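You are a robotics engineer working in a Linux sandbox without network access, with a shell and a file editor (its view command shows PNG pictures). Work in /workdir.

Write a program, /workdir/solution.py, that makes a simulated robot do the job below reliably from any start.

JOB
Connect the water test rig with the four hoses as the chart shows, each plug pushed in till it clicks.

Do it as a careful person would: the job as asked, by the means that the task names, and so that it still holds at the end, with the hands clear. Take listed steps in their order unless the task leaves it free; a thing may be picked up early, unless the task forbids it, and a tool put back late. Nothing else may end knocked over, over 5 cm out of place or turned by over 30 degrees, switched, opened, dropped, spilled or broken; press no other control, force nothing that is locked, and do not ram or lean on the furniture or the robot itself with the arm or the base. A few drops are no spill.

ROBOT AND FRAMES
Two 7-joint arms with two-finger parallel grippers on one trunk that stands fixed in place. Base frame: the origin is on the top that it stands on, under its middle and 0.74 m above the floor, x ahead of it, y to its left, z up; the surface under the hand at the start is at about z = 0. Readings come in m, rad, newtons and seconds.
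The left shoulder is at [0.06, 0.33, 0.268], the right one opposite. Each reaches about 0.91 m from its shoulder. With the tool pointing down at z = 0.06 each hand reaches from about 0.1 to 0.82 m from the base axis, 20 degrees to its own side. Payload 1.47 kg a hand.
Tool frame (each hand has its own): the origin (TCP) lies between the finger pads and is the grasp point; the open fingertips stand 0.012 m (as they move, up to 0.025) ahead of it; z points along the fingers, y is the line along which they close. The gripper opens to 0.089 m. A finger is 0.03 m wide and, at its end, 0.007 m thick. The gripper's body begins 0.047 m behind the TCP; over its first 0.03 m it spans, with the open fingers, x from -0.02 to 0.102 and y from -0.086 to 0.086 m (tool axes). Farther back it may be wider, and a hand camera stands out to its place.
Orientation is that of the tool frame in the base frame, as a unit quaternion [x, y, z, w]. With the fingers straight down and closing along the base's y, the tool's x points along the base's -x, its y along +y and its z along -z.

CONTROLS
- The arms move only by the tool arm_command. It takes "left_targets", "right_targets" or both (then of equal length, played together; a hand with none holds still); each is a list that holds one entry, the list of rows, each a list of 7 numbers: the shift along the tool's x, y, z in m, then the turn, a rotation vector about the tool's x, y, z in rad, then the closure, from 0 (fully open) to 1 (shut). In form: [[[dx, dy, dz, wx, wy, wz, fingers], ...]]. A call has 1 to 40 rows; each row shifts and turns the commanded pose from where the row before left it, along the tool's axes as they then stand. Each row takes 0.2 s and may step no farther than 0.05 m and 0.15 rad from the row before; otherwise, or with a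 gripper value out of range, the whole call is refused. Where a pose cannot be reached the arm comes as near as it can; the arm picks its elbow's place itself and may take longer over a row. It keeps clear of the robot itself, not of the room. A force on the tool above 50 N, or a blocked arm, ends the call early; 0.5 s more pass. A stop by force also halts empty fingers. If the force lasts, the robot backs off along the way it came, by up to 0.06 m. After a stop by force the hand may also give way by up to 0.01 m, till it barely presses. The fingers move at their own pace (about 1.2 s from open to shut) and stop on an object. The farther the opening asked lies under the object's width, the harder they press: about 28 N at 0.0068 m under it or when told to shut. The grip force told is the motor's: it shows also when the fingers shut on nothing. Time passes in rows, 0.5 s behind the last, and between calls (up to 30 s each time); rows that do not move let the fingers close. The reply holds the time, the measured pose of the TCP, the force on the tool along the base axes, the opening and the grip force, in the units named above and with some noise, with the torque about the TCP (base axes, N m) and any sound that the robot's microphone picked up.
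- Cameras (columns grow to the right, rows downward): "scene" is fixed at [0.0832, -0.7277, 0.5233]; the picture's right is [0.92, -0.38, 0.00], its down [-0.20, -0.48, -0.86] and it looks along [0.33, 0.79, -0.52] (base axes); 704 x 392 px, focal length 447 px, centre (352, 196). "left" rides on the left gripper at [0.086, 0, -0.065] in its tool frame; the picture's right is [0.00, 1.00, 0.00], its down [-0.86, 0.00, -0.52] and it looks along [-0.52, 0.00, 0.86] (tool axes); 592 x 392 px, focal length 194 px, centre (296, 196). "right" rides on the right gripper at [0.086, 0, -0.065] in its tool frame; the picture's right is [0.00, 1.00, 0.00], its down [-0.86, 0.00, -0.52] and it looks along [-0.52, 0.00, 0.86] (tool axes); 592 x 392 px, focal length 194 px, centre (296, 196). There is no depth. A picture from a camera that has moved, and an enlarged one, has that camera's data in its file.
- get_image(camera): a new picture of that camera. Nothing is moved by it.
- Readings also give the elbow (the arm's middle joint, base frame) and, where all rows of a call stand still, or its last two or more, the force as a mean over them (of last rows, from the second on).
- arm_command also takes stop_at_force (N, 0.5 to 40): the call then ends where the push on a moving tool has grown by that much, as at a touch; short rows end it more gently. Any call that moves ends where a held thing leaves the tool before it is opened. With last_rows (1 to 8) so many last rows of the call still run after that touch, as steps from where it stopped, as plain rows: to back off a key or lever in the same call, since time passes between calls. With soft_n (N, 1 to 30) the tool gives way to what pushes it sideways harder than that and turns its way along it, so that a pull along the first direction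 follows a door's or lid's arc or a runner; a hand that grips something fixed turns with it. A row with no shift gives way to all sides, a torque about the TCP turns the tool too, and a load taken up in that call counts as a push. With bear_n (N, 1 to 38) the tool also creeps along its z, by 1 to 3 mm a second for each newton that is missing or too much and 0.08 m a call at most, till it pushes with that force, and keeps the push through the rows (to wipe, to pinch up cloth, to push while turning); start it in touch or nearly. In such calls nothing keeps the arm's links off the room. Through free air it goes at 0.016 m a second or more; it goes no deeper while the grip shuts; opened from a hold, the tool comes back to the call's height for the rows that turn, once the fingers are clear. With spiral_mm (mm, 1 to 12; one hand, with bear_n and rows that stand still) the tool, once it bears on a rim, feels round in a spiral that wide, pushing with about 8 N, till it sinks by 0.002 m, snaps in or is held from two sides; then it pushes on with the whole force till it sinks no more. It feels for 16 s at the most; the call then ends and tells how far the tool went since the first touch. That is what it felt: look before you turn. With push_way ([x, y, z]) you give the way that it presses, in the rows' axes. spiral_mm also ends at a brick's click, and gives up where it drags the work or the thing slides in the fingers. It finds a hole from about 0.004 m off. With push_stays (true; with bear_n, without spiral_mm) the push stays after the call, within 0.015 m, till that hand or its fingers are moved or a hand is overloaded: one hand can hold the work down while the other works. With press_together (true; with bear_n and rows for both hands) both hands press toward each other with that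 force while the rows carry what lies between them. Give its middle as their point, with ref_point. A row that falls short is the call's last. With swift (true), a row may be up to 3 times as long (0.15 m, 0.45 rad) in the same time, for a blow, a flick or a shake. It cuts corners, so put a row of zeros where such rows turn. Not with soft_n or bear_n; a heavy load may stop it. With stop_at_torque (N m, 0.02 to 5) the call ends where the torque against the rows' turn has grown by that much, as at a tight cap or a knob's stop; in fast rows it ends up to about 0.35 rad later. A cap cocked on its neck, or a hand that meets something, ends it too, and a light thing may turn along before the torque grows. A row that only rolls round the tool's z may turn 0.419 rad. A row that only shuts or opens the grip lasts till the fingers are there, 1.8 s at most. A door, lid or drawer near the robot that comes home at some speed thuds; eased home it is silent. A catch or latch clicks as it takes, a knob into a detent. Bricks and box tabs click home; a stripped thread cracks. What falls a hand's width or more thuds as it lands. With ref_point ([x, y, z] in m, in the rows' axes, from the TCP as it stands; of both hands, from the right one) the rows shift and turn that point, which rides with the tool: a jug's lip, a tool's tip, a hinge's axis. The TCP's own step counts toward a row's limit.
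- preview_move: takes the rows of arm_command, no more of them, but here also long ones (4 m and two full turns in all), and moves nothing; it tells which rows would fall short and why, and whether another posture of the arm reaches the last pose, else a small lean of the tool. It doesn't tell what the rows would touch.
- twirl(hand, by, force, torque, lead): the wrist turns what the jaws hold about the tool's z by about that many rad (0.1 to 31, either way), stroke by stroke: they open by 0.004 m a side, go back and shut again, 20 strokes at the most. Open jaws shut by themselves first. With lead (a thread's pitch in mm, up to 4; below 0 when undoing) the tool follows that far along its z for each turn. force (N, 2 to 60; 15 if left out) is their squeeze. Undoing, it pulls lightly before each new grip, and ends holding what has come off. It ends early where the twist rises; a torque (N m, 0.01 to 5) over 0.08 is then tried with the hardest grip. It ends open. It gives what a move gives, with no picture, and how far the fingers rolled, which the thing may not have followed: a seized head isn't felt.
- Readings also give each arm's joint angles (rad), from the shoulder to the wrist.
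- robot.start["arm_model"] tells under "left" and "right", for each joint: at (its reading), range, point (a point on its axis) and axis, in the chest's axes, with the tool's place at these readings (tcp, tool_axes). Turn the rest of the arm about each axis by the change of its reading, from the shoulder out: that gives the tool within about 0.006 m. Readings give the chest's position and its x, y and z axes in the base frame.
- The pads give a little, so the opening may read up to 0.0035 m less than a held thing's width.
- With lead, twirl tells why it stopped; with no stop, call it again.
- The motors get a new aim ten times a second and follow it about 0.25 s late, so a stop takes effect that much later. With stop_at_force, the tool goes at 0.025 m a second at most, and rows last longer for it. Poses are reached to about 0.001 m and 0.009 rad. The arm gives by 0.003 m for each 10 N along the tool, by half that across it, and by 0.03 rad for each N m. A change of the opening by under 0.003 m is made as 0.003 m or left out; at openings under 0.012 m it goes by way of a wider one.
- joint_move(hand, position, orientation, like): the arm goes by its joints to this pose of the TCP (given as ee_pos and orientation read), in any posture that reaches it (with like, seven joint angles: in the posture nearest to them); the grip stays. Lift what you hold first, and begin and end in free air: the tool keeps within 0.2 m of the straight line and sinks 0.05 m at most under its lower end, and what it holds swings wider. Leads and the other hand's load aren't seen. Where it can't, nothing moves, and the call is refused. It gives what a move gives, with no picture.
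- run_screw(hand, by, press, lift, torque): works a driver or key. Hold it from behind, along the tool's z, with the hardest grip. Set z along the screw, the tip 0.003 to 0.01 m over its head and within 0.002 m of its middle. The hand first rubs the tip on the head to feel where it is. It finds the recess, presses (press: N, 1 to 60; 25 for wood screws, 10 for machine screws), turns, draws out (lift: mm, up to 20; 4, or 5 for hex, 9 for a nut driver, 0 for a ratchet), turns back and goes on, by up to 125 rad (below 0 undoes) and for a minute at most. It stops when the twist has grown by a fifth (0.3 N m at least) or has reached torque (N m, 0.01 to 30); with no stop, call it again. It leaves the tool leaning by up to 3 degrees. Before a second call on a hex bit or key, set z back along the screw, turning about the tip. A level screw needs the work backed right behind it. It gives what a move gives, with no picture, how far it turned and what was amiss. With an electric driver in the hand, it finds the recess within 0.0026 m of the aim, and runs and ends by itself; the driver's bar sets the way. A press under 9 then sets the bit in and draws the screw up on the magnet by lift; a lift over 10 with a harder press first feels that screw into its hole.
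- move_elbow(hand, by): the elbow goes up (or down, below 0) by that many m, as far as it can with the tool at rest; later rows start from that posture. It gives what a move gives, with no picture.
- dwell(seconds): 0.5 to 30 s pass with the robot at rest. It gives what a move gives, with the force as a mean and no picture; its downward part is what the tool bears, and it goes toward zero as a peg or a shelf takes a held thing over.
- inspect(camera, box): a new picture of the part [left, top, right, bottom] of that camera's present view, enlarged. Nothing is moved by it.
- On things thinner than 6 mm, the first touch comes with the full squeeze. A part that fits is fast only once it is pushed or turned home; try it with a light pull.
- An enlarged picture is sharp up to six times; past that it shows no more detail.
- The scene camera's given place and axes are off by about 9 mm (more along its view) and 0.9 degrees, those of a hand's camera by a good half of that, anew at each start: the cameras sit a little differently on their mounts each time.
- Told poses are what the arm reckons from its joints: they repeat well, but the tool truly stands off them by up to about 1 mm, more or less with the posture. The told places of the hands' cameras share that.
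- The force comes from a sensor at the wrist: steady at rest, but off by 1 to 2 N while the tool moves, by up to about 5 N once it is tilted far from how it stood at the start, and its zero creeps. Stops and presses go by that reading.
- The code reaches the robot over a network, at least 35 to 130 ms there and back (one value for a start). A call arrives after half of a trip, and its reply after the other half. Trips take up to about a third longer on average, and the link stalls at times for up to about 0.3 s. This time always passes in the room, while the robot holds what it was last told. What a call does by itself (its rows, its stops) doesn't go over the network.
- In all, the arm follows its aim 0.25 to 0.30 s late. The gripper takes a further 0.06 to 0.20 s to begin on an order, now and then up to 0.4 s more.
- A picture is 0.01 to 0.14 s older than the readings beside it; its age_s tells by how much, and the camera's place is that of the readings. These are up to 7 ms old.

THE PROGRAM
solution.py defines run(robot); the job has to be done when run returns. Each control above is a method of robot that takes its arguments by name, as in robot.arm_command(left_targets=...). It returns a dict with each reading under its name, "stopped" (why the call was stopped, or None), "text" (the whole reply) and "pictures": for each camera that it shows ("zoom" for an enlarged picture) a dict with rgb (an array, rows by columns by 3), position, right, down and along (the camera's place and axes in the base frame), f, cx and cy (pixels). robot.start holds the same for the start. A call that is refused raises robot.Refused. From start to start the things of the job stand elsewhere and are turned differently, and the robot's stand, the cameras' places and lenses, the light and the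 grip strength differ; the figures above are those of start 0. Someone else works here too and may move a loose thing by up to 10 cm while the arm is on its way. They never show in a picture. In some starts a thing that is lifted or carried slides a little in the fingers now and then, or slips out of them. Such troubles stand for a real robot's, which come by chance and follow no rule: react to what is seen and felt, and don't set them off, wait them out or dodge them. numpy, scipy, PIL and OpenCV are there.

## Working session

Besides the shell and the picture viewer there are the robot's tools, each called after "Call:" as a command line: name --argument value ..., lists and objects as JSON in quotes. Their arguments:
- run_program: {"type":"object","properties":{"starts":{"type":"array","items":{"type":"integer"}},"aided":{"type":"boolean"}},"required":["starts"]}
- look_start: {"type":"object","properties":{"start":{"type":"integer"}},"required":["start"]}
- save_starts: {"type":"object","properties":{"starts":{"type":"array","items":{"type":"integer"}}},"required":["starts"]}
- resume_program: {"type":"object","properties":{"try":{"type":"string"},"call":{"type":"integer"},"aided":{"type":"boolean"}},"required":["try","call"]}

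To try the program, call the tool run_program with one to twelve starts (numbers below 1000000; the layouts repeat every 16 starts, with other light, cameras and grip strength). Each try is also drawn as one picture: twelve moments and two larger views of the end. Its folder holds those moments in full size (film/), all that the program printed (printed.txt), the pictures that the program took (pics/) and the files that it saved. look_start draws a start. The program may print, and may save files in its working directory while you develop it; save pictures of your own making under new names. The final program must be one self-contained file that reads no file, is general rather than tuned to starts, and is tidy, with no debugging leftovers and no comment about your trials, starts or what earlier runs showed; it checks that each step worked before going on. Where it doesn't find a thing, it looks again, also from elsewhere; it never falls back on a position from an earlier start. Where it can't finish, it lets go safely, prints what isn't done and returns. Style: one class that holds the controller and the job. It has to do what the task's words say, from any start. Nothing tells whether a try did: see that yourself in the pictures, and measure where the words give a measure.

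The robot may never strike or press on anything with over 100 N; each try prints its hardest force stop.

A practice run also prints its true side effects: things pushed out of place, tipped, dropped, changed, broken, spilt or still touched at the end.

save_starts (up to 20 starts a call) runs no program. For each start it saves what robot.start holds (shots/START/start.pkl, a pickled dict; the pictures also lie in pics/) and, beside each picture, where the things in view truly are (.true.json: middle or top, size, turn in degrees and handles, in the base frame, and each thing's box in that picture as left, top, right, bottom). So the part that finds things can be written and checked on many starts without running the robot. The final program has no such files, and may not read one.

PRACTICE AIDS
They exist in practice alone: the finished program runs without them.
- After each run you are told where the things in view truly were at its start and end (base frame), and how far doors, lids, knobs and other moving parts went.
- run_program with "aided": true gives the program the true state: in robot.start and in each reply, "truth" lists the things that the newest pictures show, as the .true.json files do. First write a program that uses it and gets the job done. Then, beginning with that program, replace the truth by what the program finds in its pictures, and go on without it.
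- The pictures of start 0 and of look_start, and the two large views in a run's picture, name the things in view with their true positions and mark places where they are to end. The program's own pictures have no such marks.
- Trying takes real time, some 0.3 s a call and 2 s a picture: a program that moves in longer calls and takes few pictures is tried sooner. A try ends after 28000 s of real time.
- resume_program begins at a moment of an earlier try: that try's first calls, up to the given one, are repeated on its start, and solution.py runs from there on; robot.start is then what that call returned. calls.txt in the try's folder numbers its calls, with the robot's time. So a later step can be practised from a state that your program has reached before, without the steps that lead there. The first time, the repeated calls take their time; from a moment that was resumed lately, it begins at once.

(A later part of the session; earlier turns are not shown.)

Call:
run_program --starts '[154,155,156,157,158,159,163,164,167,169,170,173]'

```text
start 154: the program ran to its end; ended at 1167 s after 806 calls; force stops 0; side effects: none; picture: runs/045_start154/film.png
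truly, at the start (base frame, m): blue hose middle [0.239, 0.027, 0.004]; blue hose plug middle [0.24, 0.251, 0.008], turned -178.0 degrees; blue hose plug middle [0.237, -0.198, 0.008], turned 4.0 degrees; yellow hose middle [0.286, 0.004, 0.004]; yellow hose plug middle [0.283, 0.228, 0.008], turned -177.0 degrees; yellow hose plug middle [0.289, -0.221, 0.008], turned 5.0 degrees; red hose middle [0.205, 0.082, 0.004]; red hose plug middle [0.208, 0.306, 0.008], turned -30.0 degrees; red hose plug middle [0.203, -0.143, 0.008], turned 4.0 degrees; hose chart middle [0.547, 0.075, 0.133], turned -89.0 degrees; display module middle [0.257, -0.397, 0.015], turned -90.0 degrees; blue button middle [0.193, -0.37, 0.019], turned -90.0 degrees
truly, at the end (base frame, m): blue hose middle [0.213, 0.15, 0.018]; blue hose plug middle [0.315, 0.272, 0.038], turned 131.0 degrees; blue hose plug middle [0.315, 0.028, 0.037], turned -98.0 degrees; green hose middle [0.208, 0.077, 0.021]; green hose plug middle [0.315, 0.188, 0.038], turned -96.0 degrees; green hose plug middle [0.315, -0.032, 0.038], turned -97.0 degrees; yellow hose middle [0.223, -0.044, 0.022]; yellow hose plug middle [0.315, 0.102, 0.038], turned 93.0 degrees; yellow hose plug middle [0.315, -0.188, 0.038], turned 93.0 degrees; red hose middle [0.202, -0.182, 0.02]; red hose plug middle [0.315, -0.108, 0.038], turned -99.0 degrees; red hose plug middle [0.315, -0.258, 0.038], turned 93.0 degrees; hose chart middle [0.547, 0.075, 0.133], turned -89.0 degrees; blue button middle [0.193, -0.37, 0.019], turned -90.0 degrees; display module middle [0.257, -0.397, 0.015], turned -90.0 degrees; red button middle [0.193, -0.415, 0.019], turned -90.0 degrees
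All eight plugs are in as the chart shows.

start 155: the program ran to its end; ended at 1158 s after 763 calls; force stops 0; side effects: none; picture: runs/045_start155/film.png
truly, at the start (base frame, m): blue hose middle [0.301, -0.089, 0.004]; blue hose plug middle [0.278, 0.135, 0.008], turned -172.0 degrees; blue hose plug middle [0.325, -0.312, 0.008], turned 10.0 degrees; green hose middle [0.154, -0.048, 0.004]; green hose plug middle [0.132, -0.271, 0.008], turned 173.0 degrees; yellow hose middle [0.333, -0.014, 0.004]; yellow hose plug middle [0.328, 0.21, 0.008], turned -177.0 degrees; yellow hose plug middle [0.337, -0.239, 0.008], turned 6.0 degrees; red hose middle [0.207, -0.096, 0.004]; red hose plug middle [0.217, 0.128, 0.008], turned -21.0 degrees; red hose plug middle [0.196, -0.32, 0.008], turned 1.0 degrees; hose chart middle [0.592, -0.013, 0.133], turned -89.0 degrees; display module middle [0.307, -0.447, 0.015], turned -90.0 degrees; blue button middle [0.243, -0.42, 0.019], turned -90.0 degrees; red button middle [0.243, -0.465, 0.019], turned -90.0 degrees; panel key rack middle [0.271, -0.465, 0.004], turned -90.0 degrees
truly, at the end (base frame, m): blue hose middle [0.263, 0.099, 0.018]; blue hose plug middle [0.365, 0.222, 0.038], turned -139.0 degrees; blue hose plug middle [0.365, -0.022, 0.037], turned 104.0 degrees; green hose middle [0.258, 0.028, 0.022]; green hose plug middle [0.365, 0.138, 0.038], turned 105.0 degrees; green hose plug middle [0.365, -0.082, 0.038], turned -93.0 degrees; yellow hose middle [0.273, -0.093, 0.023]; yellow hose plug middle [0.365, 0.052, 0.038], turned -92.0 degrees; yellow hose plug middle [0.365, -0.238, 0.038], turned 93.0 degrees; red hose middle [0.252, -0.232, 0.019]; red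 hose plug middle [0.365, -0.158, 0.038], turned 96.0 degrees; red hose plug middle [0.365, -0.308, 0.038], turned 157.0 degrees; hose chart middle [0.592, -0.013, 0.133], turned -89.0 degrees; blue button middle [0.243, -0.42, 0.019], turned -90.0 degrees
All eight plugs are in as the chart shows.

start 156: the program ran to its end; ended at 1063 s after 731 calls; force stops 0; side effects: none; picture: runs/045_start156/film.png
truly, at the start (base frame, m): blue hose middle [0.34, -0.097, 0.006]; blue hose plug middle [0.283, 0.117, 0.008], turned -163.0 degrees; blue hose plug middle [0.345, -0.32, 0.007], turned 175.0 degrees; green hose middle [0.209, -0.111, 0.004]; green hose plug middle [0.161, 0.108, 0.008], turned -166.0 degrees; green hose plug middle [0.257, -0.331, 0.008], turned -169.0 degrees; yellow hose middle [0.327, 0.008, 0.007]; yellow hose plug middle [0.351, 0.231, 0.007], turned 174.0 degrees; yellow hose plug middle [0.306, -0.216, 0.007], turned 179.0 degrees; red hose middle [0.278, -0.075, 0.004]; red hose plug middle [0.249, 0.147, 0.008], turned 1.0 degrees; red hose plug middle [0.306, -0.298, 0.008], turned 12.0 degrees; hose chart middle [0.598, -0.035, 0.133], turned -89.0 degrees; display module middle [0.307, -0.447, 0.015], turned -90.0 degrees
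truly, at the end (base frame, m): blue hose middle [0.263, 0.1, 0.019]; blue hose plug middle [0.365, 0.222, 0.038], turned -106.0 degrees; blue hose plug middle [0.365, -0.022, 0.038], turned -95.0 degrees; green hose middle [0.258, 0.028, 0.02]; green hose plug middle [0.365, 0.138, 0.038], turned 151.0 degrees; green hose plug middle [0.365, -0.082, 0.038], turned -96.0 degrees; yellow hose middle [0.273, -0.094, 0.02]; yellow hose plug middle [0.365, 0.052, 0.038], turned 93.0 degrees; yellow hose plug middle [0.365, -0.238, 0.038], turned 169.0 degrees; red hose middle [0.252, -0.232, 0.019]; red hose plug middle [0.365, -0.158, 0.038], turned 94.0 degrees; red hose plug middle [0.365, -0.308, 0.038], turned -137.0 degrees; hose chart middle [0.598, -0.035, 0.133], turned -89.0 degrees; blue button middle [0.243, -0.42, 0.019], turned -90.0 degrees
yellow hose: stopped in row 2 (right hand): the force on the tool changed by as much as was asked; the commanded pose now lies on the row's line, as far along as the tool got; looking again
All eight plugs are in as the chart shows.

start 157: the program ran to its end; ended at 1125 s after 749 calls; force stops 0; side effects: none; picture: runs/045_start157/film.png
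truly, at the start (base frame, m): blue hose middle [0.275, -0.038, 0.004]; blue hose plug middle [0.268, 0.186, 0.008], turned -176.0 degrees; blue hose plug middle [0.281, -0.263, 0.008], turned 6.0 degrees; green hose middle [0.162, -0.025, 0.004]; green hose plug middle [0.12, 0.195, 0.008], turned -168.0 degrees; green hose plug middle [0.204, -0.246, 0.008], turned -171.0 degrees; yellow hose middle [0.336, -0.034, 0.006]; yellow hose plug middle [0.357, 0.189, 0.007], turned -7.0 degrees; yellow hose plug middle [0.337, -0.258, 0.007], turned 4.0 degrees; red hose middle [0.315, 0.126, 0.004]; red hose plug middle [0.287, 0.349, 0.008], turned -165.0 degrees; red hose plug middle [0.35, -0.096, 0.008], turned 13.0 degrees; hose chart middle [0.601, 0.03, 0.133], turned -87.0 degrees; blue button middle [0.243, -0.37, 0.019], turned -90.0 degrees; display module middle [0.307, -0.397, 0.015], turned -90.0 degrees
truly, at the end (base frame, m): blue hose middle [0.263, 0.149, 0.019]; blue hose plug middle [0.365, 0.272, 0.038], turned -118.0 degrees; blue hose plug middle [0.365, 0.028, 0.038], turned -101.0 degrees; green hose middle [0.258, 0.078, 0.02]; green hose plug middle [0.365, 0.188, 0.038], turned 93.0 degrees; green hose plug middle [0.365, -0.032, 0.037], turned -95.0 degrees; yellow hose middle [0.298, -0.068, 0.025]; yellow hose plug middle [0.365, 0.101, 0.038], turned -86.0 degrees; yellow hose plug middle [0.365, -0.188, 0.038], turned 93.0 degrees; red hose middle [0.261, -0.189, 0.022]; red hose plug middle [0.365, -0.107, 0.038], turned -96.0 degrees; red hose plug middle [0.365, -0.258, 0.038], turned 94.0 degrees; blue button middle [0.243, -0.37, 0.019], turned -90.0 degrees; display module middle [0.307, -0.397, 0.015], turned -90.0 degrees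; hose chart middle [0.601, 0.03, 0.133], turned -87.0 degrees; red button middle [0.243, -0.415, 0.019], turned -90.0 degrees
red hose: stopped in row 12 (left hand): the force on the tool changed by as much as was asked; the commanded pose now lies on the row's line, as far along as the tool got; looking again
All eight plugs are in as the chart shows.

start 158: the program ran to its end; ended at 1066 s after 730 calls; force stops 0; side effects: none; picture: runs/045_start158/film.png
truly, at the start (base frame, m): blue hose middle [0.274, 0.045, 0.004]; blue hose plug middle [0.259, 0.269, 0.008], turned -174.0 degrees; blue hose plug middle [0.29, -0.179, 0.008], turned 9.0 degrees; green hose middle [0.155, 0.003, 0.004]; green hose plug middle [0.206, 0.221, 0.008], turned 168.0 degrees; yellow hose middle [0.337, 0.019, 0.004]; yellow hose plug middle [0.324, 0.243, 0.008], turned -175.0 degrees; yellow hose plug middle [0.35, -0.206, 0.008], turned 8.0 degrees; red hose middle [0.214, -0.104, 0.005]; red hose plug middle [0.269, -0.322, 0.007], turned 14.0 degrees; hose chart middle [0.596, 0.013, 0.133], turned -90.0 degrees; display module middle [0.307, -0.447, 0.015], turned -90.0 degrees; blue button middle [0.243, -0.42, 0.019], turned -90.0 degrees; panel key rack middle [0.271, -0.465, 0.004], turned -90.0 degrees; buzzer middle [0.307, -0.51, 0.014], turned -90.0 degrees; circuit board middle [0.391, -0.56, 0.034], turned -90.0 degrees
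truly, at the end (base frame, m): blue hose middle [0.263, 0.1, 0.019]; blue hose plug middle [0.365, 0.222, 0.038], turned 137.0 degrees; blue hose plug middle [0.365, -0.022, 0.038], turned -92.0 degrees; green hose middle [0.258, 0.028, 0.022]; green hose plug middle [0.365, 0.138, 0.038], turned 92.0 degrees; green hose plug middle [0.365, -0.082, 0.038], turned -95.0 degrees; yellow hose middle [0.273, -0.095, 0.022]; yellow hose plug middle [0.365, 0.052, 0.038], turned 94.0 degrees; yellow hose plug middle [0.365, -0.238, 0.038], turned 94.0 degrees; red hose middle [0.252, -0.233, 0.019]; red hose plug middle [0.365, -0.158, 0.038], turned -94.0 degrees; red hose plug middle [0.365, -0.308, 0.038], turned 97.0 degrees; hose chart middle [0.596, 0.013, 0.133], turned -90.0 degrees; blue button middle [0.243, -0.42, 0.019], turned -90.0 degrees
red hose: the fingers did not get down; looking again
All eight plugs are in as the chart shows.

start 159: the program ran to its end; ended at 1132 s after 735 calls; force stops 0; side effects: none; picture: runs/045_start159/film.png
truly, at the start (base frame, m): blue hose middle [0.286, -0.008, 0.004]; blue hose plug middle [0.277, 0.216, 0.008], turned -175.0 degrees; blue hose plug middle [0.296, -0.233, 0.008], turned 7.0 degrees; green hose middle [0.2, -0.143, 0.004]; green hose plug middle [0.159, 0.077, 0.008], turned -168.0 degrees; green hose plug middle [0.24, -0.364, 0.008], turned -171.0 degrees; yellow hose middle [0.33, 0.057, 0.004]; yellow hose plug middle [0.319, 0.281, 0.008], turned -175.0 degrees; yellow hose plug middle [0.341, -0.167, 0.008], turned 7.0 degrees; red hose middle [0.205, -0.014, 0.004]; red hose plug middle [0.167, 0.207, 0.008], turned 0.0 degrees; red hose plug middle [0.243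, -0.236, 0.008], turned 14.0 degrees; hose chart middle [0.6, 0.027, 0.133], turned -88.0 degrees; blue button middle [0.243, -0.42, 0.019], turned -90.0 degrees; display module middle [0.307, -0.447, 0.015], turned -90.0 degrees
truly, at the end (base frame, m): blue hose middle [0.264, 0.104, 0.02]; blue hose plug middle [0.365, 0.222, 0.038], turned 94.0 degrees; blue hose plug middle [0.365, -0.022, 0.038], turned -91.0 degrees; green hose middle [0.258, 0.028, 0.02]; green hose plug middle [0.365, 0.138, 0.038], turned 105.0 degrees; green hose plug middle [0.365, -0.082, 0.038], turned -94.0 degrees; yellow hose middle [0.274, -0.094, 0.02]; yellow hose plug middle [0.365, 0.052, 0.038], turned -92.0 degrees; yellow hose plug middle [0.365, -0.238, 0.038], turned 96.0 degrees; red hose middle [0.252, -0.232, 0.019]; red hose plug middle [0.365, -0.158, 0.038], turned 94.0 degrees; red hose plug middle [0.365, -0.308, 0.038], turned 162.0 degrees; hose chart middle [0.6, 0.027, 0.133], turned -88.0 degrees; blue button middle [0.243, -0.42, 0.019], turned -90.0 degrees
red hose: stopped in row 1 (left hand): the force on the tool changed by as much as was asked; the commanded pose now lies on the row's line, as far along as the tool got; looking again
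All eight plugs are in as the chart shows.

start 163: the program ran to its end; ended at 1133 s after 750 calls; force stops 0; side effects: none; picture: runs/045_start163/film.png
truly, at the start (base frame, m): blue hose middle [0.255, -0.098, 0.004]; blue hose plug middle [0.268, 0.126, 0.008], turned -180.0 degrees; blue hose plug middle [0.242, -0.322, 0.008], turned 2.0 degrees; green hose middle [0.263, 0.065, 0.006]; green hose plug middle [0.286, 0.287, 0.007], turned 171.0 degrees; green hose plug middle [0.278, -0.158, 0.008], turned -149.0 degrees; yellow hose middle [0.336, -0.025, 0.004]; yellow hose plug middle [0.348, 0.199, 0.008], turned 179.0 degrees; yellow hose plug middle [0.323, -0.249, 0.008], turned 1.0 degrees; red hose middle [0.194, -0.009, 0.004]; red hose plug middle [0.171, 0.215, 0.008], turned 1.0 degrees; red hose plug middle [0.214, -0.232, 0.008], turned 7.0 degrees; display module middle [0.307, -0.447, 0.015], turned -90.0 degrees; hose chart middle [0.603, -0.075, 0.133], turned -94.0 degrees; blue button middle [0.243, -0.42, 0.019], turned -90.0 degrees; red button middle [0.243, -0.465, 0.019], turned -90.0 degrees
truly, at the end (base frame, m): blue hose middle [0.262, 0.099, 0.023]; blue hose plug middle [0.365, 0.222, 0.038], turned -163.0 degrees; blue hose plug middle [0.365, -0.022, 0.038], turned -93.0 degrees; green hose middle [0.259, 0.028, 0.019]; green hose plug middle [0.365, 0.138, 0.038], turned -94.0 degrees; green hose plug middle [0.365, -0.082, 0.038], turned 93.0 degrees; yellow hose middle [0.273, -0.094, 0.02]; yellow hose plug middle [0.365, 0.052, 0.038], turned 96.0 degrees; yellow hose plug middle [0.365, -0.238, 0.038], turned 109.0 degrees; red hose middle [0.252, -0.232, 0.019]; red hose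 plug middle [0.365, -0.158, 0.038], turned -104.0 degrees; red hose plug middle [0.365, -0.308, 0.038], turned 97.0 degrees; hose chart middle [0.603, -0.075, 0.133], turned -94.0 degrees; blue button middle [0.243, -0.42, 0.019], turned -90.0 degrees
blue hose: stopped in row 4 (right hand): the force on the tool changed by as much as was asked; the commanded pose now lies on the row's line, as far along as the tool got; looking again
All eight plugs are in as the chart shows.

start 164: the program ran to its end; ended at 1216 s after 798 calls; force stops 0; side effects: none; picture: runs/045_start164/film.png
truly, at the start (base frame, m): blue hose middle [0.294, -0.054, 0.005]; blue hose plug middle [0.295, 0.169, 0.008], turned 10.0 degrees; blue hose plug middle [0.323, -0.276, 0.008], turned 5.0 degrees; green hose middle [0.209, -0.037, 0.004]; green hose plug middle [0.212, 0.187, 0.008], turned -178.0 degrees; green hose plug middle [0.189, -0.261, 0.008], turned 158.0 degrees; yellow hose middle [0.322, -0.087, 0.004]; yellow hose plug middle [0.356, 0.135, 0.008], turned 178.0 degrees; yellow hose plug middle [0.277, -0.307, 0.008], turned 79.0 degrees; red hose middle [0.24, -0.016, 0.006]; red hose plug middle [0.27, 0.206, 0.007], turned -2.0 degrees; red hose plug middle [0.18, -0.232, 0.008], turned -36.0 degrees; display module middle [0.307, -0.397, 0.015], turned -90.0 degrees; blue button middle [0.243, -0.37, 0.019], turned -90.0 degrees; hose chart middle [0.599, 0.098, 0.133], turned -87.0 degrees; panel key rack middle [0.271, -0.415, 0.004], turned -90.0 degrees
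truly, at the end (base frame, m): blue hose middle [0.263, 0.144, 0.023]; blue hose plug middle [0.365, 0.272, 0.038], turned -85.0 degrees; blue hose plug middle [0.365, 0.028, 0.038], turned 89.0 degrees; green hose middle [0.258, 0.078, 0.022]; green hose plug middle [0.365, 0.188, 0.038], turned 108.0 degrees; green hose plug middle [0.365, -0.032, 0.038], turned -95.0 degrees; yellow hose middle [0.273, -0.044, 0.022]; yellow hose plug middle [0.365, 0.102, 0.038], turned 100.0 degrees; yellow hose plug middle [0.365, -0.188, 0.038], turned -129.0 degrees; red hose middle [0.252, -0.184, 0.022]; red hose plug middle [0.365, -0.108, 0.037], turned -88.0 degrees; red hose plug middle [0.365, -0.258, 0.038], turned 88.0 degrees; hose chart middle [0.599, 0.098, 0.133], turned -87.0 degrees; blue button middle [0.243, -0.37, 0.019], turned -90.0 degrees; display module middle [0.307, -0.397, 0.015], turned -90.0 degrees; red button middle [0.243, -0.415, 0.019], turned -90.0 degrees
All eight plugs are in as the chart shows.

start 167: the program ran to its end; ended at 1198 s after 787 calls; force stops 0; side effects: none; picture: runs/045_start167/film.png
truly, at the start (base frame, m): blue hose middle [0.282, 0.02, 0.004]; blue hose plug middle [0.277, 0.244, 0.008], turned -176.0 degrees; blue hose plug middle [0.288, -0.205, 0.008], turned 6.0 degrees; green hose middle [0.199, -0.037, 0.004]; green hose plug middle [0.176, 0.186, 0.008], turned -173.0 degrees; green hose plug middle [0.221, -0.261, 0.008], turned -176.0 degrees; yellow hose middle [0.324, 0.067, 0.006]; yellow hose plug middle [0.34, 0.29, 0.008], turned -5.0 degrees; yellow hose plug middle [0.302, -0.157, 0.008], turned -30.0 degrees; red hose middle [0.327, -0.037, 0.006]; red hose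 plug middle [0.358, 0.182, 0.008], turned 91.0 degrees; red hose plug middle [0.341, -0.259, 0.008], turned 170.0 degrees; hose chart middle [0.607, 0.087, 0.133], turned -97.0 degrees; blue button middle [0.243, -0.37, 0.019], turned -90.0 degrees; display module middle [0.307, -0.397, 0.015], turned -90.0 degrees; red button middle [0.243, -0.415, 0.019], turned -90.0 degrees
truly, at the end (base frame, m): blue hose middle [0.263, 0.15, 0.019]; blue hose plug middle [0.365, 0.272, 0.038], turned -111.0 degrees; blue hose plug middle [0.365, 0.028, 0.038], turned -93.0 degrees; green hose middle [0.258, 0.078, 0.02]; green hose plug middle [0.365, 0.188, 0.038], turned -95.0 degrees; green hose plug middle [0.365, -0.032, 0.038], turned 101.0 degrees; yellow hose middle [0.274, -0.046, 0.02]; yellow hose plug middle [0.365, 0.102, 0.038], turned -97.0 degrees; yellow hose plug middle [0.365, -0.188, 0.038], turned 96.0 degrees; red hose middle [0.252, -0.182, 0.02]; red hose plug middle [0.365, -0.108, 0.038], turned -106.0 degrees; red hose plug middle [0.365, -0.258, 0.038], turned 91.0 degrees; blue button middle [0.243, -0.37, 0.019], turned -90.0 degrees; hose chart middle [0.607, 0.087, 0.133], turned -97.0 degrees; display module middle [0.307, -0.397, 0.015], turned -90.0 degrees; red button middle [0.243, -0.415, 0.019], turned -90.0 degrees
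red hose: stopped in row 11 (left hand): the force on the tool changed by as much as was asked; the commanded pose now lies on the row's line, as far along as the tool got; looking again
red hose: the fingers do not hold what they should; looking again
All eight plugs are in as the chart shows.

start 169: the program ran to its end; ended at 1383 s after 910 calls; force stops 0; side effects: none; picture: runs/045_start169/film.png
truly, at the start (base frame, m): blue hose middle [0.308, -0.046, 0.004]; blue hose plug middle [0.273, 0.176, 0.008], turned -169.0 degrees; blue hose plug middle [0.344, -0.268, 0.008], turned 14.0 degrees; green hose middle [0.19, 0.055, 0.006]; green hose plug middle [0.176, 0.277, 0.007], turned 178.0 degrees; green hose plug middle [0.253, -0.158, 0.007], turned -149.0 degrees; yellow hose middle [0.328, 0.072, 0.004]; yellow hose plug middle [0.308, 0.295, 0.008], turned -173.0 degrees; yellow hose plug middle [0.347, -0.152, 0.008], turned 10.0 degrees; red hose middle [0.216, 0.033, 0.004]; red hose plug middle [0.255, 0.253, 0.008], turned -4.0 degrees; red hose plug middle [0.159, -0.184, 0.008], turned -5.0 degrees; hose chart middle [0.603, -0.06, 0.133], turned -86.0 degrees; blue button middle [0.243, -0.37, 0.019], turned -90.0 degrees; display module middle [0.307, -0.397, 0.015], turned -90.0 degrees; red button middle [0.243, -0.415, 0.019], turned -90.0 degrees
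truly, at the end (base frame, m): blue hose middle [0.263, 0.151, 0.019]; blue hose plug middle [0.365, 0.272, 0.038], turned 121.0 degrees; blue hose plug middle [0.365, 0.028, 0.038], turned -96.0 degrees; green hose middle [0.258, 0.077, 0.025]; green hose plug middle [0.365, 0.188, 0.038], turned 89.0 degrees; green hose plug middle [0.365, -0.032, 0.037], turned -86.0 degrees; yellow hose middle [0.274, -0.045, 0.02]; yellow hose plug middle [0.365, 0.102, 0.038], turned -98.0 degrees; yellow hose plug middle [0.365, -0.188, 0.038], turned 93.0 degrees; red hose middle [0.252, -0.186, 0.019]; red hose plug middle [0.365, -0.108, 0.038], turned 93.0 degrees; red hose plug middle [0.365, -0.258, 0.038], turned -105.0 degrees; hose chart middle [0.603, -0.06, 0.133], turned -86.0 degrees; blue button middle [0.243, -0.37, 0.019], turned -90.0 degrees; display module middle [0.307, -0.397, 0.015], turned -90.0 degrees; red button middle [0.243, -0.415, 0.019], turned -90.0 degrees
yellow hose: the fingers do not hold what they should; looking again
blue hose: the fingers do not hold what they should; looking again
blue hose: the fingers do not hold what they should; looking again
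blue hose: the fingers did not get down; looking again
green hose: the fingers do not hold what they should; looking again
green hose: the fingers do not hold what they should; looking again
All eight plugs are in as the chart shows.

start 170: the program ran to its end; ended at 1096 s after 749 calls; force stops 0; side effects: none; picture: runs/045_start170/film.png
truly, at the start (base frame, m): blue hose middle [0.239, 0.027, 0.004]; blue hose plug middle [0.24, 0.251, 0.008], turned -178.0 degrees; blue hose plug middle [0.237, -0.198, 0.008], turned 4.0 degrees; green hose middle [0.128, 0.033, 0.004]; green hose plug middle [0.158, 0.255, 0.008], turned 174.0 degrees; green hose plug middle [0.098, -0.19, 0.008], turned 171.0 degrees; yellow hose middle [0.286, 0.004, 0.004]; yellow hose plug middle [0.283, 0.228, 0.008], turned -177.0 degrees; yellow hose plug middle [0.289, -0.221, 0.008], turned 5.0 degrees; red hose middle [0.205, 0.082, 0.004]; red hose plug middle [0.208, 0.306, 0.008], turned -30.0 degrees; red hose plug middle [0.203, -0.143, 0.008], turned 4.0 degrees; hose chart middle [0.547, 0.075, 0.133], turned -89.0 degrees
truly, at the end (base frame, m): blue hose middle [0.213, 0.15, 0.018]; blue hose plug middle [0.315, 0.272, 0.038], turned -151.0 degrees; blue hose plug middle [0.315, 0.028, 0.038], turned -95.0 degrees; green hose middle [0.207, 0.078, 0.023]; green hose plug middle [0.315, 0.188, 0.038], turned -168.0 degrees; green hose plug middle [0.315, -0.032, 0.038], turned -93.0 degrees; yellow hose middle [0.223, -0.044, 0.023]; yellow hose plug middle [0.315, 0.102, 0.038], turned -90.0 degrees; yellow hose plug middle [0.315, -0.188, 0.038], turned 91.0 degrees; red hose middle [0.202, -0.183, 0.019]; red hose plug middle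 [0.315, -0.108, 0.038], turned 94.0 degrees; red hose plug middle [0.315, -0.258, 0.038], turned 153.0 degrees; hose chart middle [0.547, 0.075, 0.133], turned -89.0 degrees; blue button middle [0.193, -0.37, 0.019], turned -90.0 degrees; display module middle [0.257, -0.397, 0.015], turned -90.0 degrees; red button middle [0.193, -0.415, 0.019], turned -90.0 degrees
All eight plugs are in as the chart shows.

start 173: the program ran to its end; ended at 1183 s after 763 calls; force stops 0; side effects: none; picture: runs/045_start173/film.png
truly, at the start (base frame, m): blue hose middle [0.275, -0.038, 0.004]; blue hose plug middle [0.268, 0.186, 0.008], turned -176.0 degrees; blue hose plug middle [0.281, -0.263, 0.008], turned 6.0 degrees; green hose middle [0.162, -0.025, 0.004]; green hose plug middle [0.12, 0.195, 0.008], turned -168.0 degrees; green hose plug middle [0.204, -0.246, 0.008], turned -171.0 degrees; yellow hose middle [0.336, -0.034, 0.006]; yellow hose plug middle [0.357, 0.189, 0.007], turned -7.0 degrees; yellow hose plug middle [0.337, -0.258, 0.007], turned 4.0 degrees; red hose middle [0.315, 0.126, 0.004]; red hose plug middle [0.287, 0.349, 0.008], turned -165.0 degrees; red hose plug middle [0.35, -0.096, 0.008], turned 13.0 degrees; hose chart middle [0.601, 0.03, 0.133], turned -87.0 degrees
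truly, at the end (base frame, m): blue hose middle [0.263, 0.15, 0.018]; blue hose plug middle [0.365, 0.272, 0.038], turned 135.0 degrees; blue hose plug middle [0.365, 0.028, 0.038], turned -98.0 degrees; green hose middle [0.258, 0.078, 0.02]; green hose plug middle [0.365, 0.188, 0.038], turned -101.0 degrees; green hose plug middle [0.365, -0.032, 0.038], turned -96.0 degrees; yellow hose middle [0.299, -0.067, 0.027]; yellow hose plug middle [0.365, 0.101, 0.038], turned -87.0 degrees; yellow hose plug middle [0.365, -0.188, 0.038], turned 93.0 degrees; red hose middle [0.259, -0.191, 0.023]; red hose plug middle [0.365, -0.107, 0.038], turned -95.0 degrees; red hose plug middle [0.365, -0.258, 0.038], turned 96.0 degrees; blue button middle [0.243, -0.37, 0.019], turned -90.0 degrees; display module middle [0.307, -0.397, 0.015], turned -90.0 degrees; hose chart middle [0.601, 0.03, 0.133], turned -87.0 degrees; red button middle [0.243, -0.415, 0.019], turned -90.0 degrees
red hose: stopped in row 11 (left hand): the force on the tool changed by as much as was asked; the commanded pose now lies on the row's line, as far along as the tool got; looking again
All eight plugs are in as the chart shows.
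```

View /workdir/runs/045_start173/film.png

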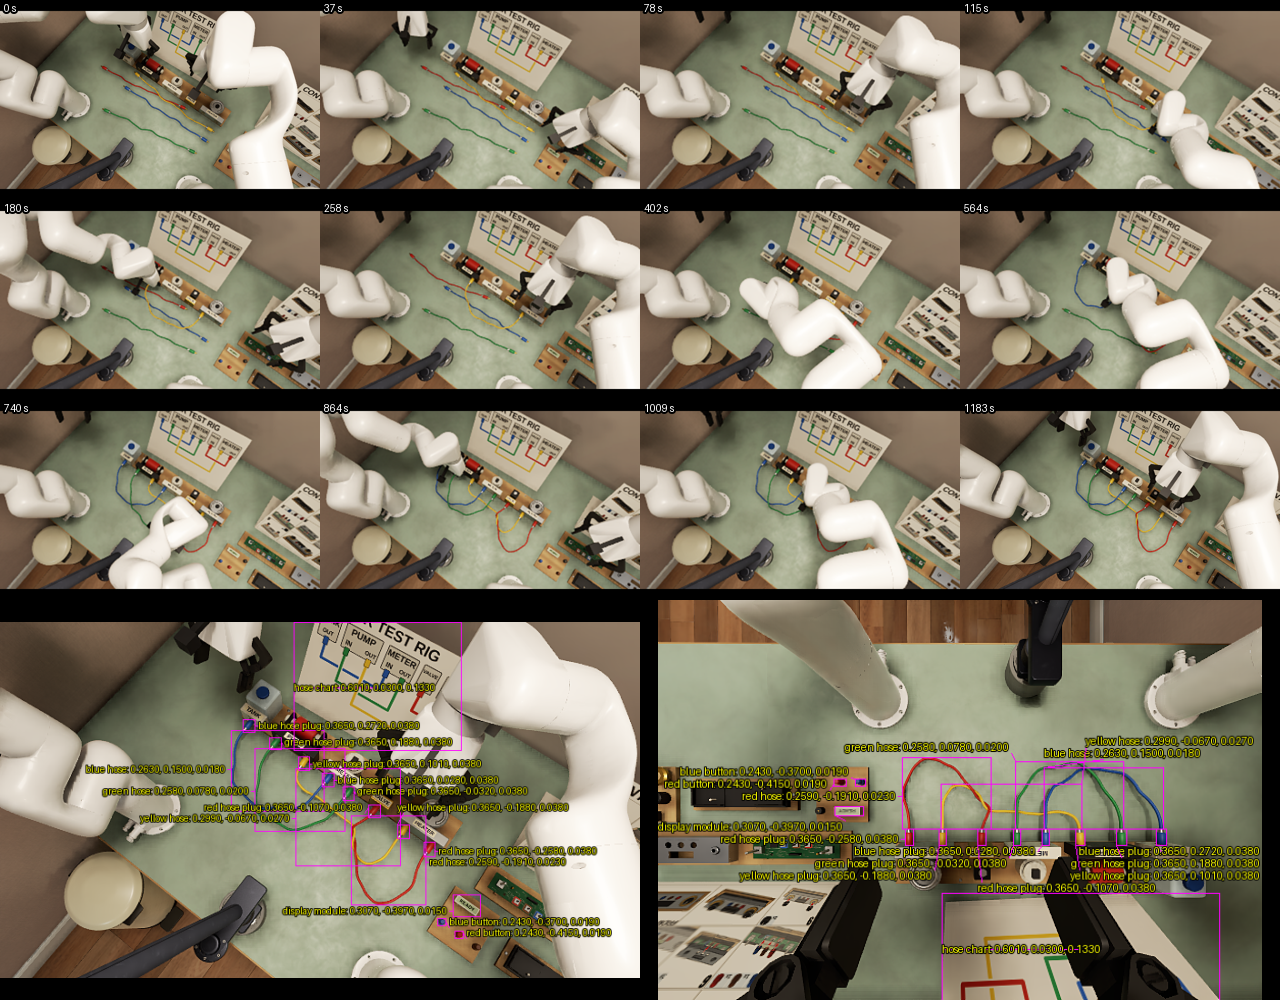

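```bash
cd /workdir; md5sum solution.py solution_v8.py runs/045_start173/solution.py runs/044_start124/solution.py; echo tries with retries: $(grep -l "looking again" runs/04[45]_*/printed.txt | wc -l); cat runs/04[45]_*/printed.txt | sed 's/^[a-z]* hose: //;s/stopped in row.*/own force guard/' | sort | uniq -c; ls -d runs/04[45]_* | sed 's/.*start//' | awk '{print $1%16}' | sort -nu | wc -l; grep -n "#" solution.py | cut -c1-150; grep -c "open(\|pickle\|imwrite\|truth" solution.py
```

```text
4ae941c7e55f7eb8d57b46913ddf49bb  solution.py
4ae941c7e55f7eb8d57b46913ddf49bb  solution_v8.py
4ae941c7e55f7eb8d57b46913ddf49bb  runs/045_start173/solution.py
4ae941c7e55f7eb8d57b46913ddf49bb  runs/044_start124/solution.py
tries with retries: 17
     24 All eight plugs are in as the chart shows.
     10 own force guard
      4 the fingers did not get down; looking again
     21 the fingers do not hold what they should; looking again
      2 the plug did not go in; looking again
      1 the plug does not sit well in the fingers; looking again
      1 the wrist could not be turned over; looking again
16
25:HOSE_SPAN = 0.385  # from a socket to where the other plug of its hose comes to lie
26:LOOP_DEPTH = 0.21  # how far a connected hose stands out from the rig
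27:TIP = 0.0226  # from a plug's middle to the tip of its pin
28:SEAT = 0.0105  # from a seated plug's middle to the socket's mouth
31:GAP = 0.021  # the opening with which the fingers come down round a plug
32:FINGER_END = 0.0252  # from the TCP to the end of the nearly shut fingers
33:GRIP_DEPTH = 0.0185  # from the TCP down to a held plug's axis
34:GRIP_BACK = 0.0095  # from the TCP forward to a held plug's middle
35:SAG = 0.0007  # how far a held plug's pin hangs under where it is seen
37:ELBOW_OUT = 0.47  # how far to its side an elbow may go
38:GIVE = np.array([0.0005, 0.0001, 0.0003])  # about how far the arm yields for each newton
39:# The ways to take a plug: how far the fingers slide along it before they shut, and how far the hand leans aside.
41:# The ways to shift a hose that is plugged in at one end, and one that is not: centimetres drawn, and angle swung.
44:WRISTS = (0.0, 0.4, -2.35, -2.6, -2.1)  # rolls of the forearm to work with; below 0 the wrist is turned over
45:# Way to the left and height from which the hand looks for the sockets.
47:# Distance from the rig, way to the arm's own side, height, yaw, pitch and roll.
51:# The points that the map of the table shows, 1 mm to the pixel.
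57:# A plan with a goal shifts a hose: its plug then stands for the stretch of hose that is gripped.
61:# ---- geometry and cameras
134:# ---- seeing the rig
227:# ---- seeing plugs and hoses
411:# ---- hands and arms
525:        self.chart = None  # the colour for each socket, from left to right
528:        self.done, self.firm = set(), set()  # the sockets whose plugs have clicked, and have had a last press
529:        self.stuck = []  # the sockets in which a plug hangs without having clicked
531:        self.idle = 0  # how many looks in a row have shown no way to go on
532:        self.overviews = []  # the last view of the whole table from each hand
533:        self.fixed = None  # map of the heights of what must not be touched
534:        self.plugs, self.lines, self.others = {}, {}, {}  # by colour: loose plugs, hose, map of the other hoses
536:    # ---- controller
610:    # ---- the rig and its chart
683:    # ---- the hoses on the table
724:        length = 0.045 if self.idle < 2 else 0.035  # at need, a finger may brush the hose behind a seated plug
730:    # ---- choosing the next step
909:    # ---- handling plugs and hoses
0
```

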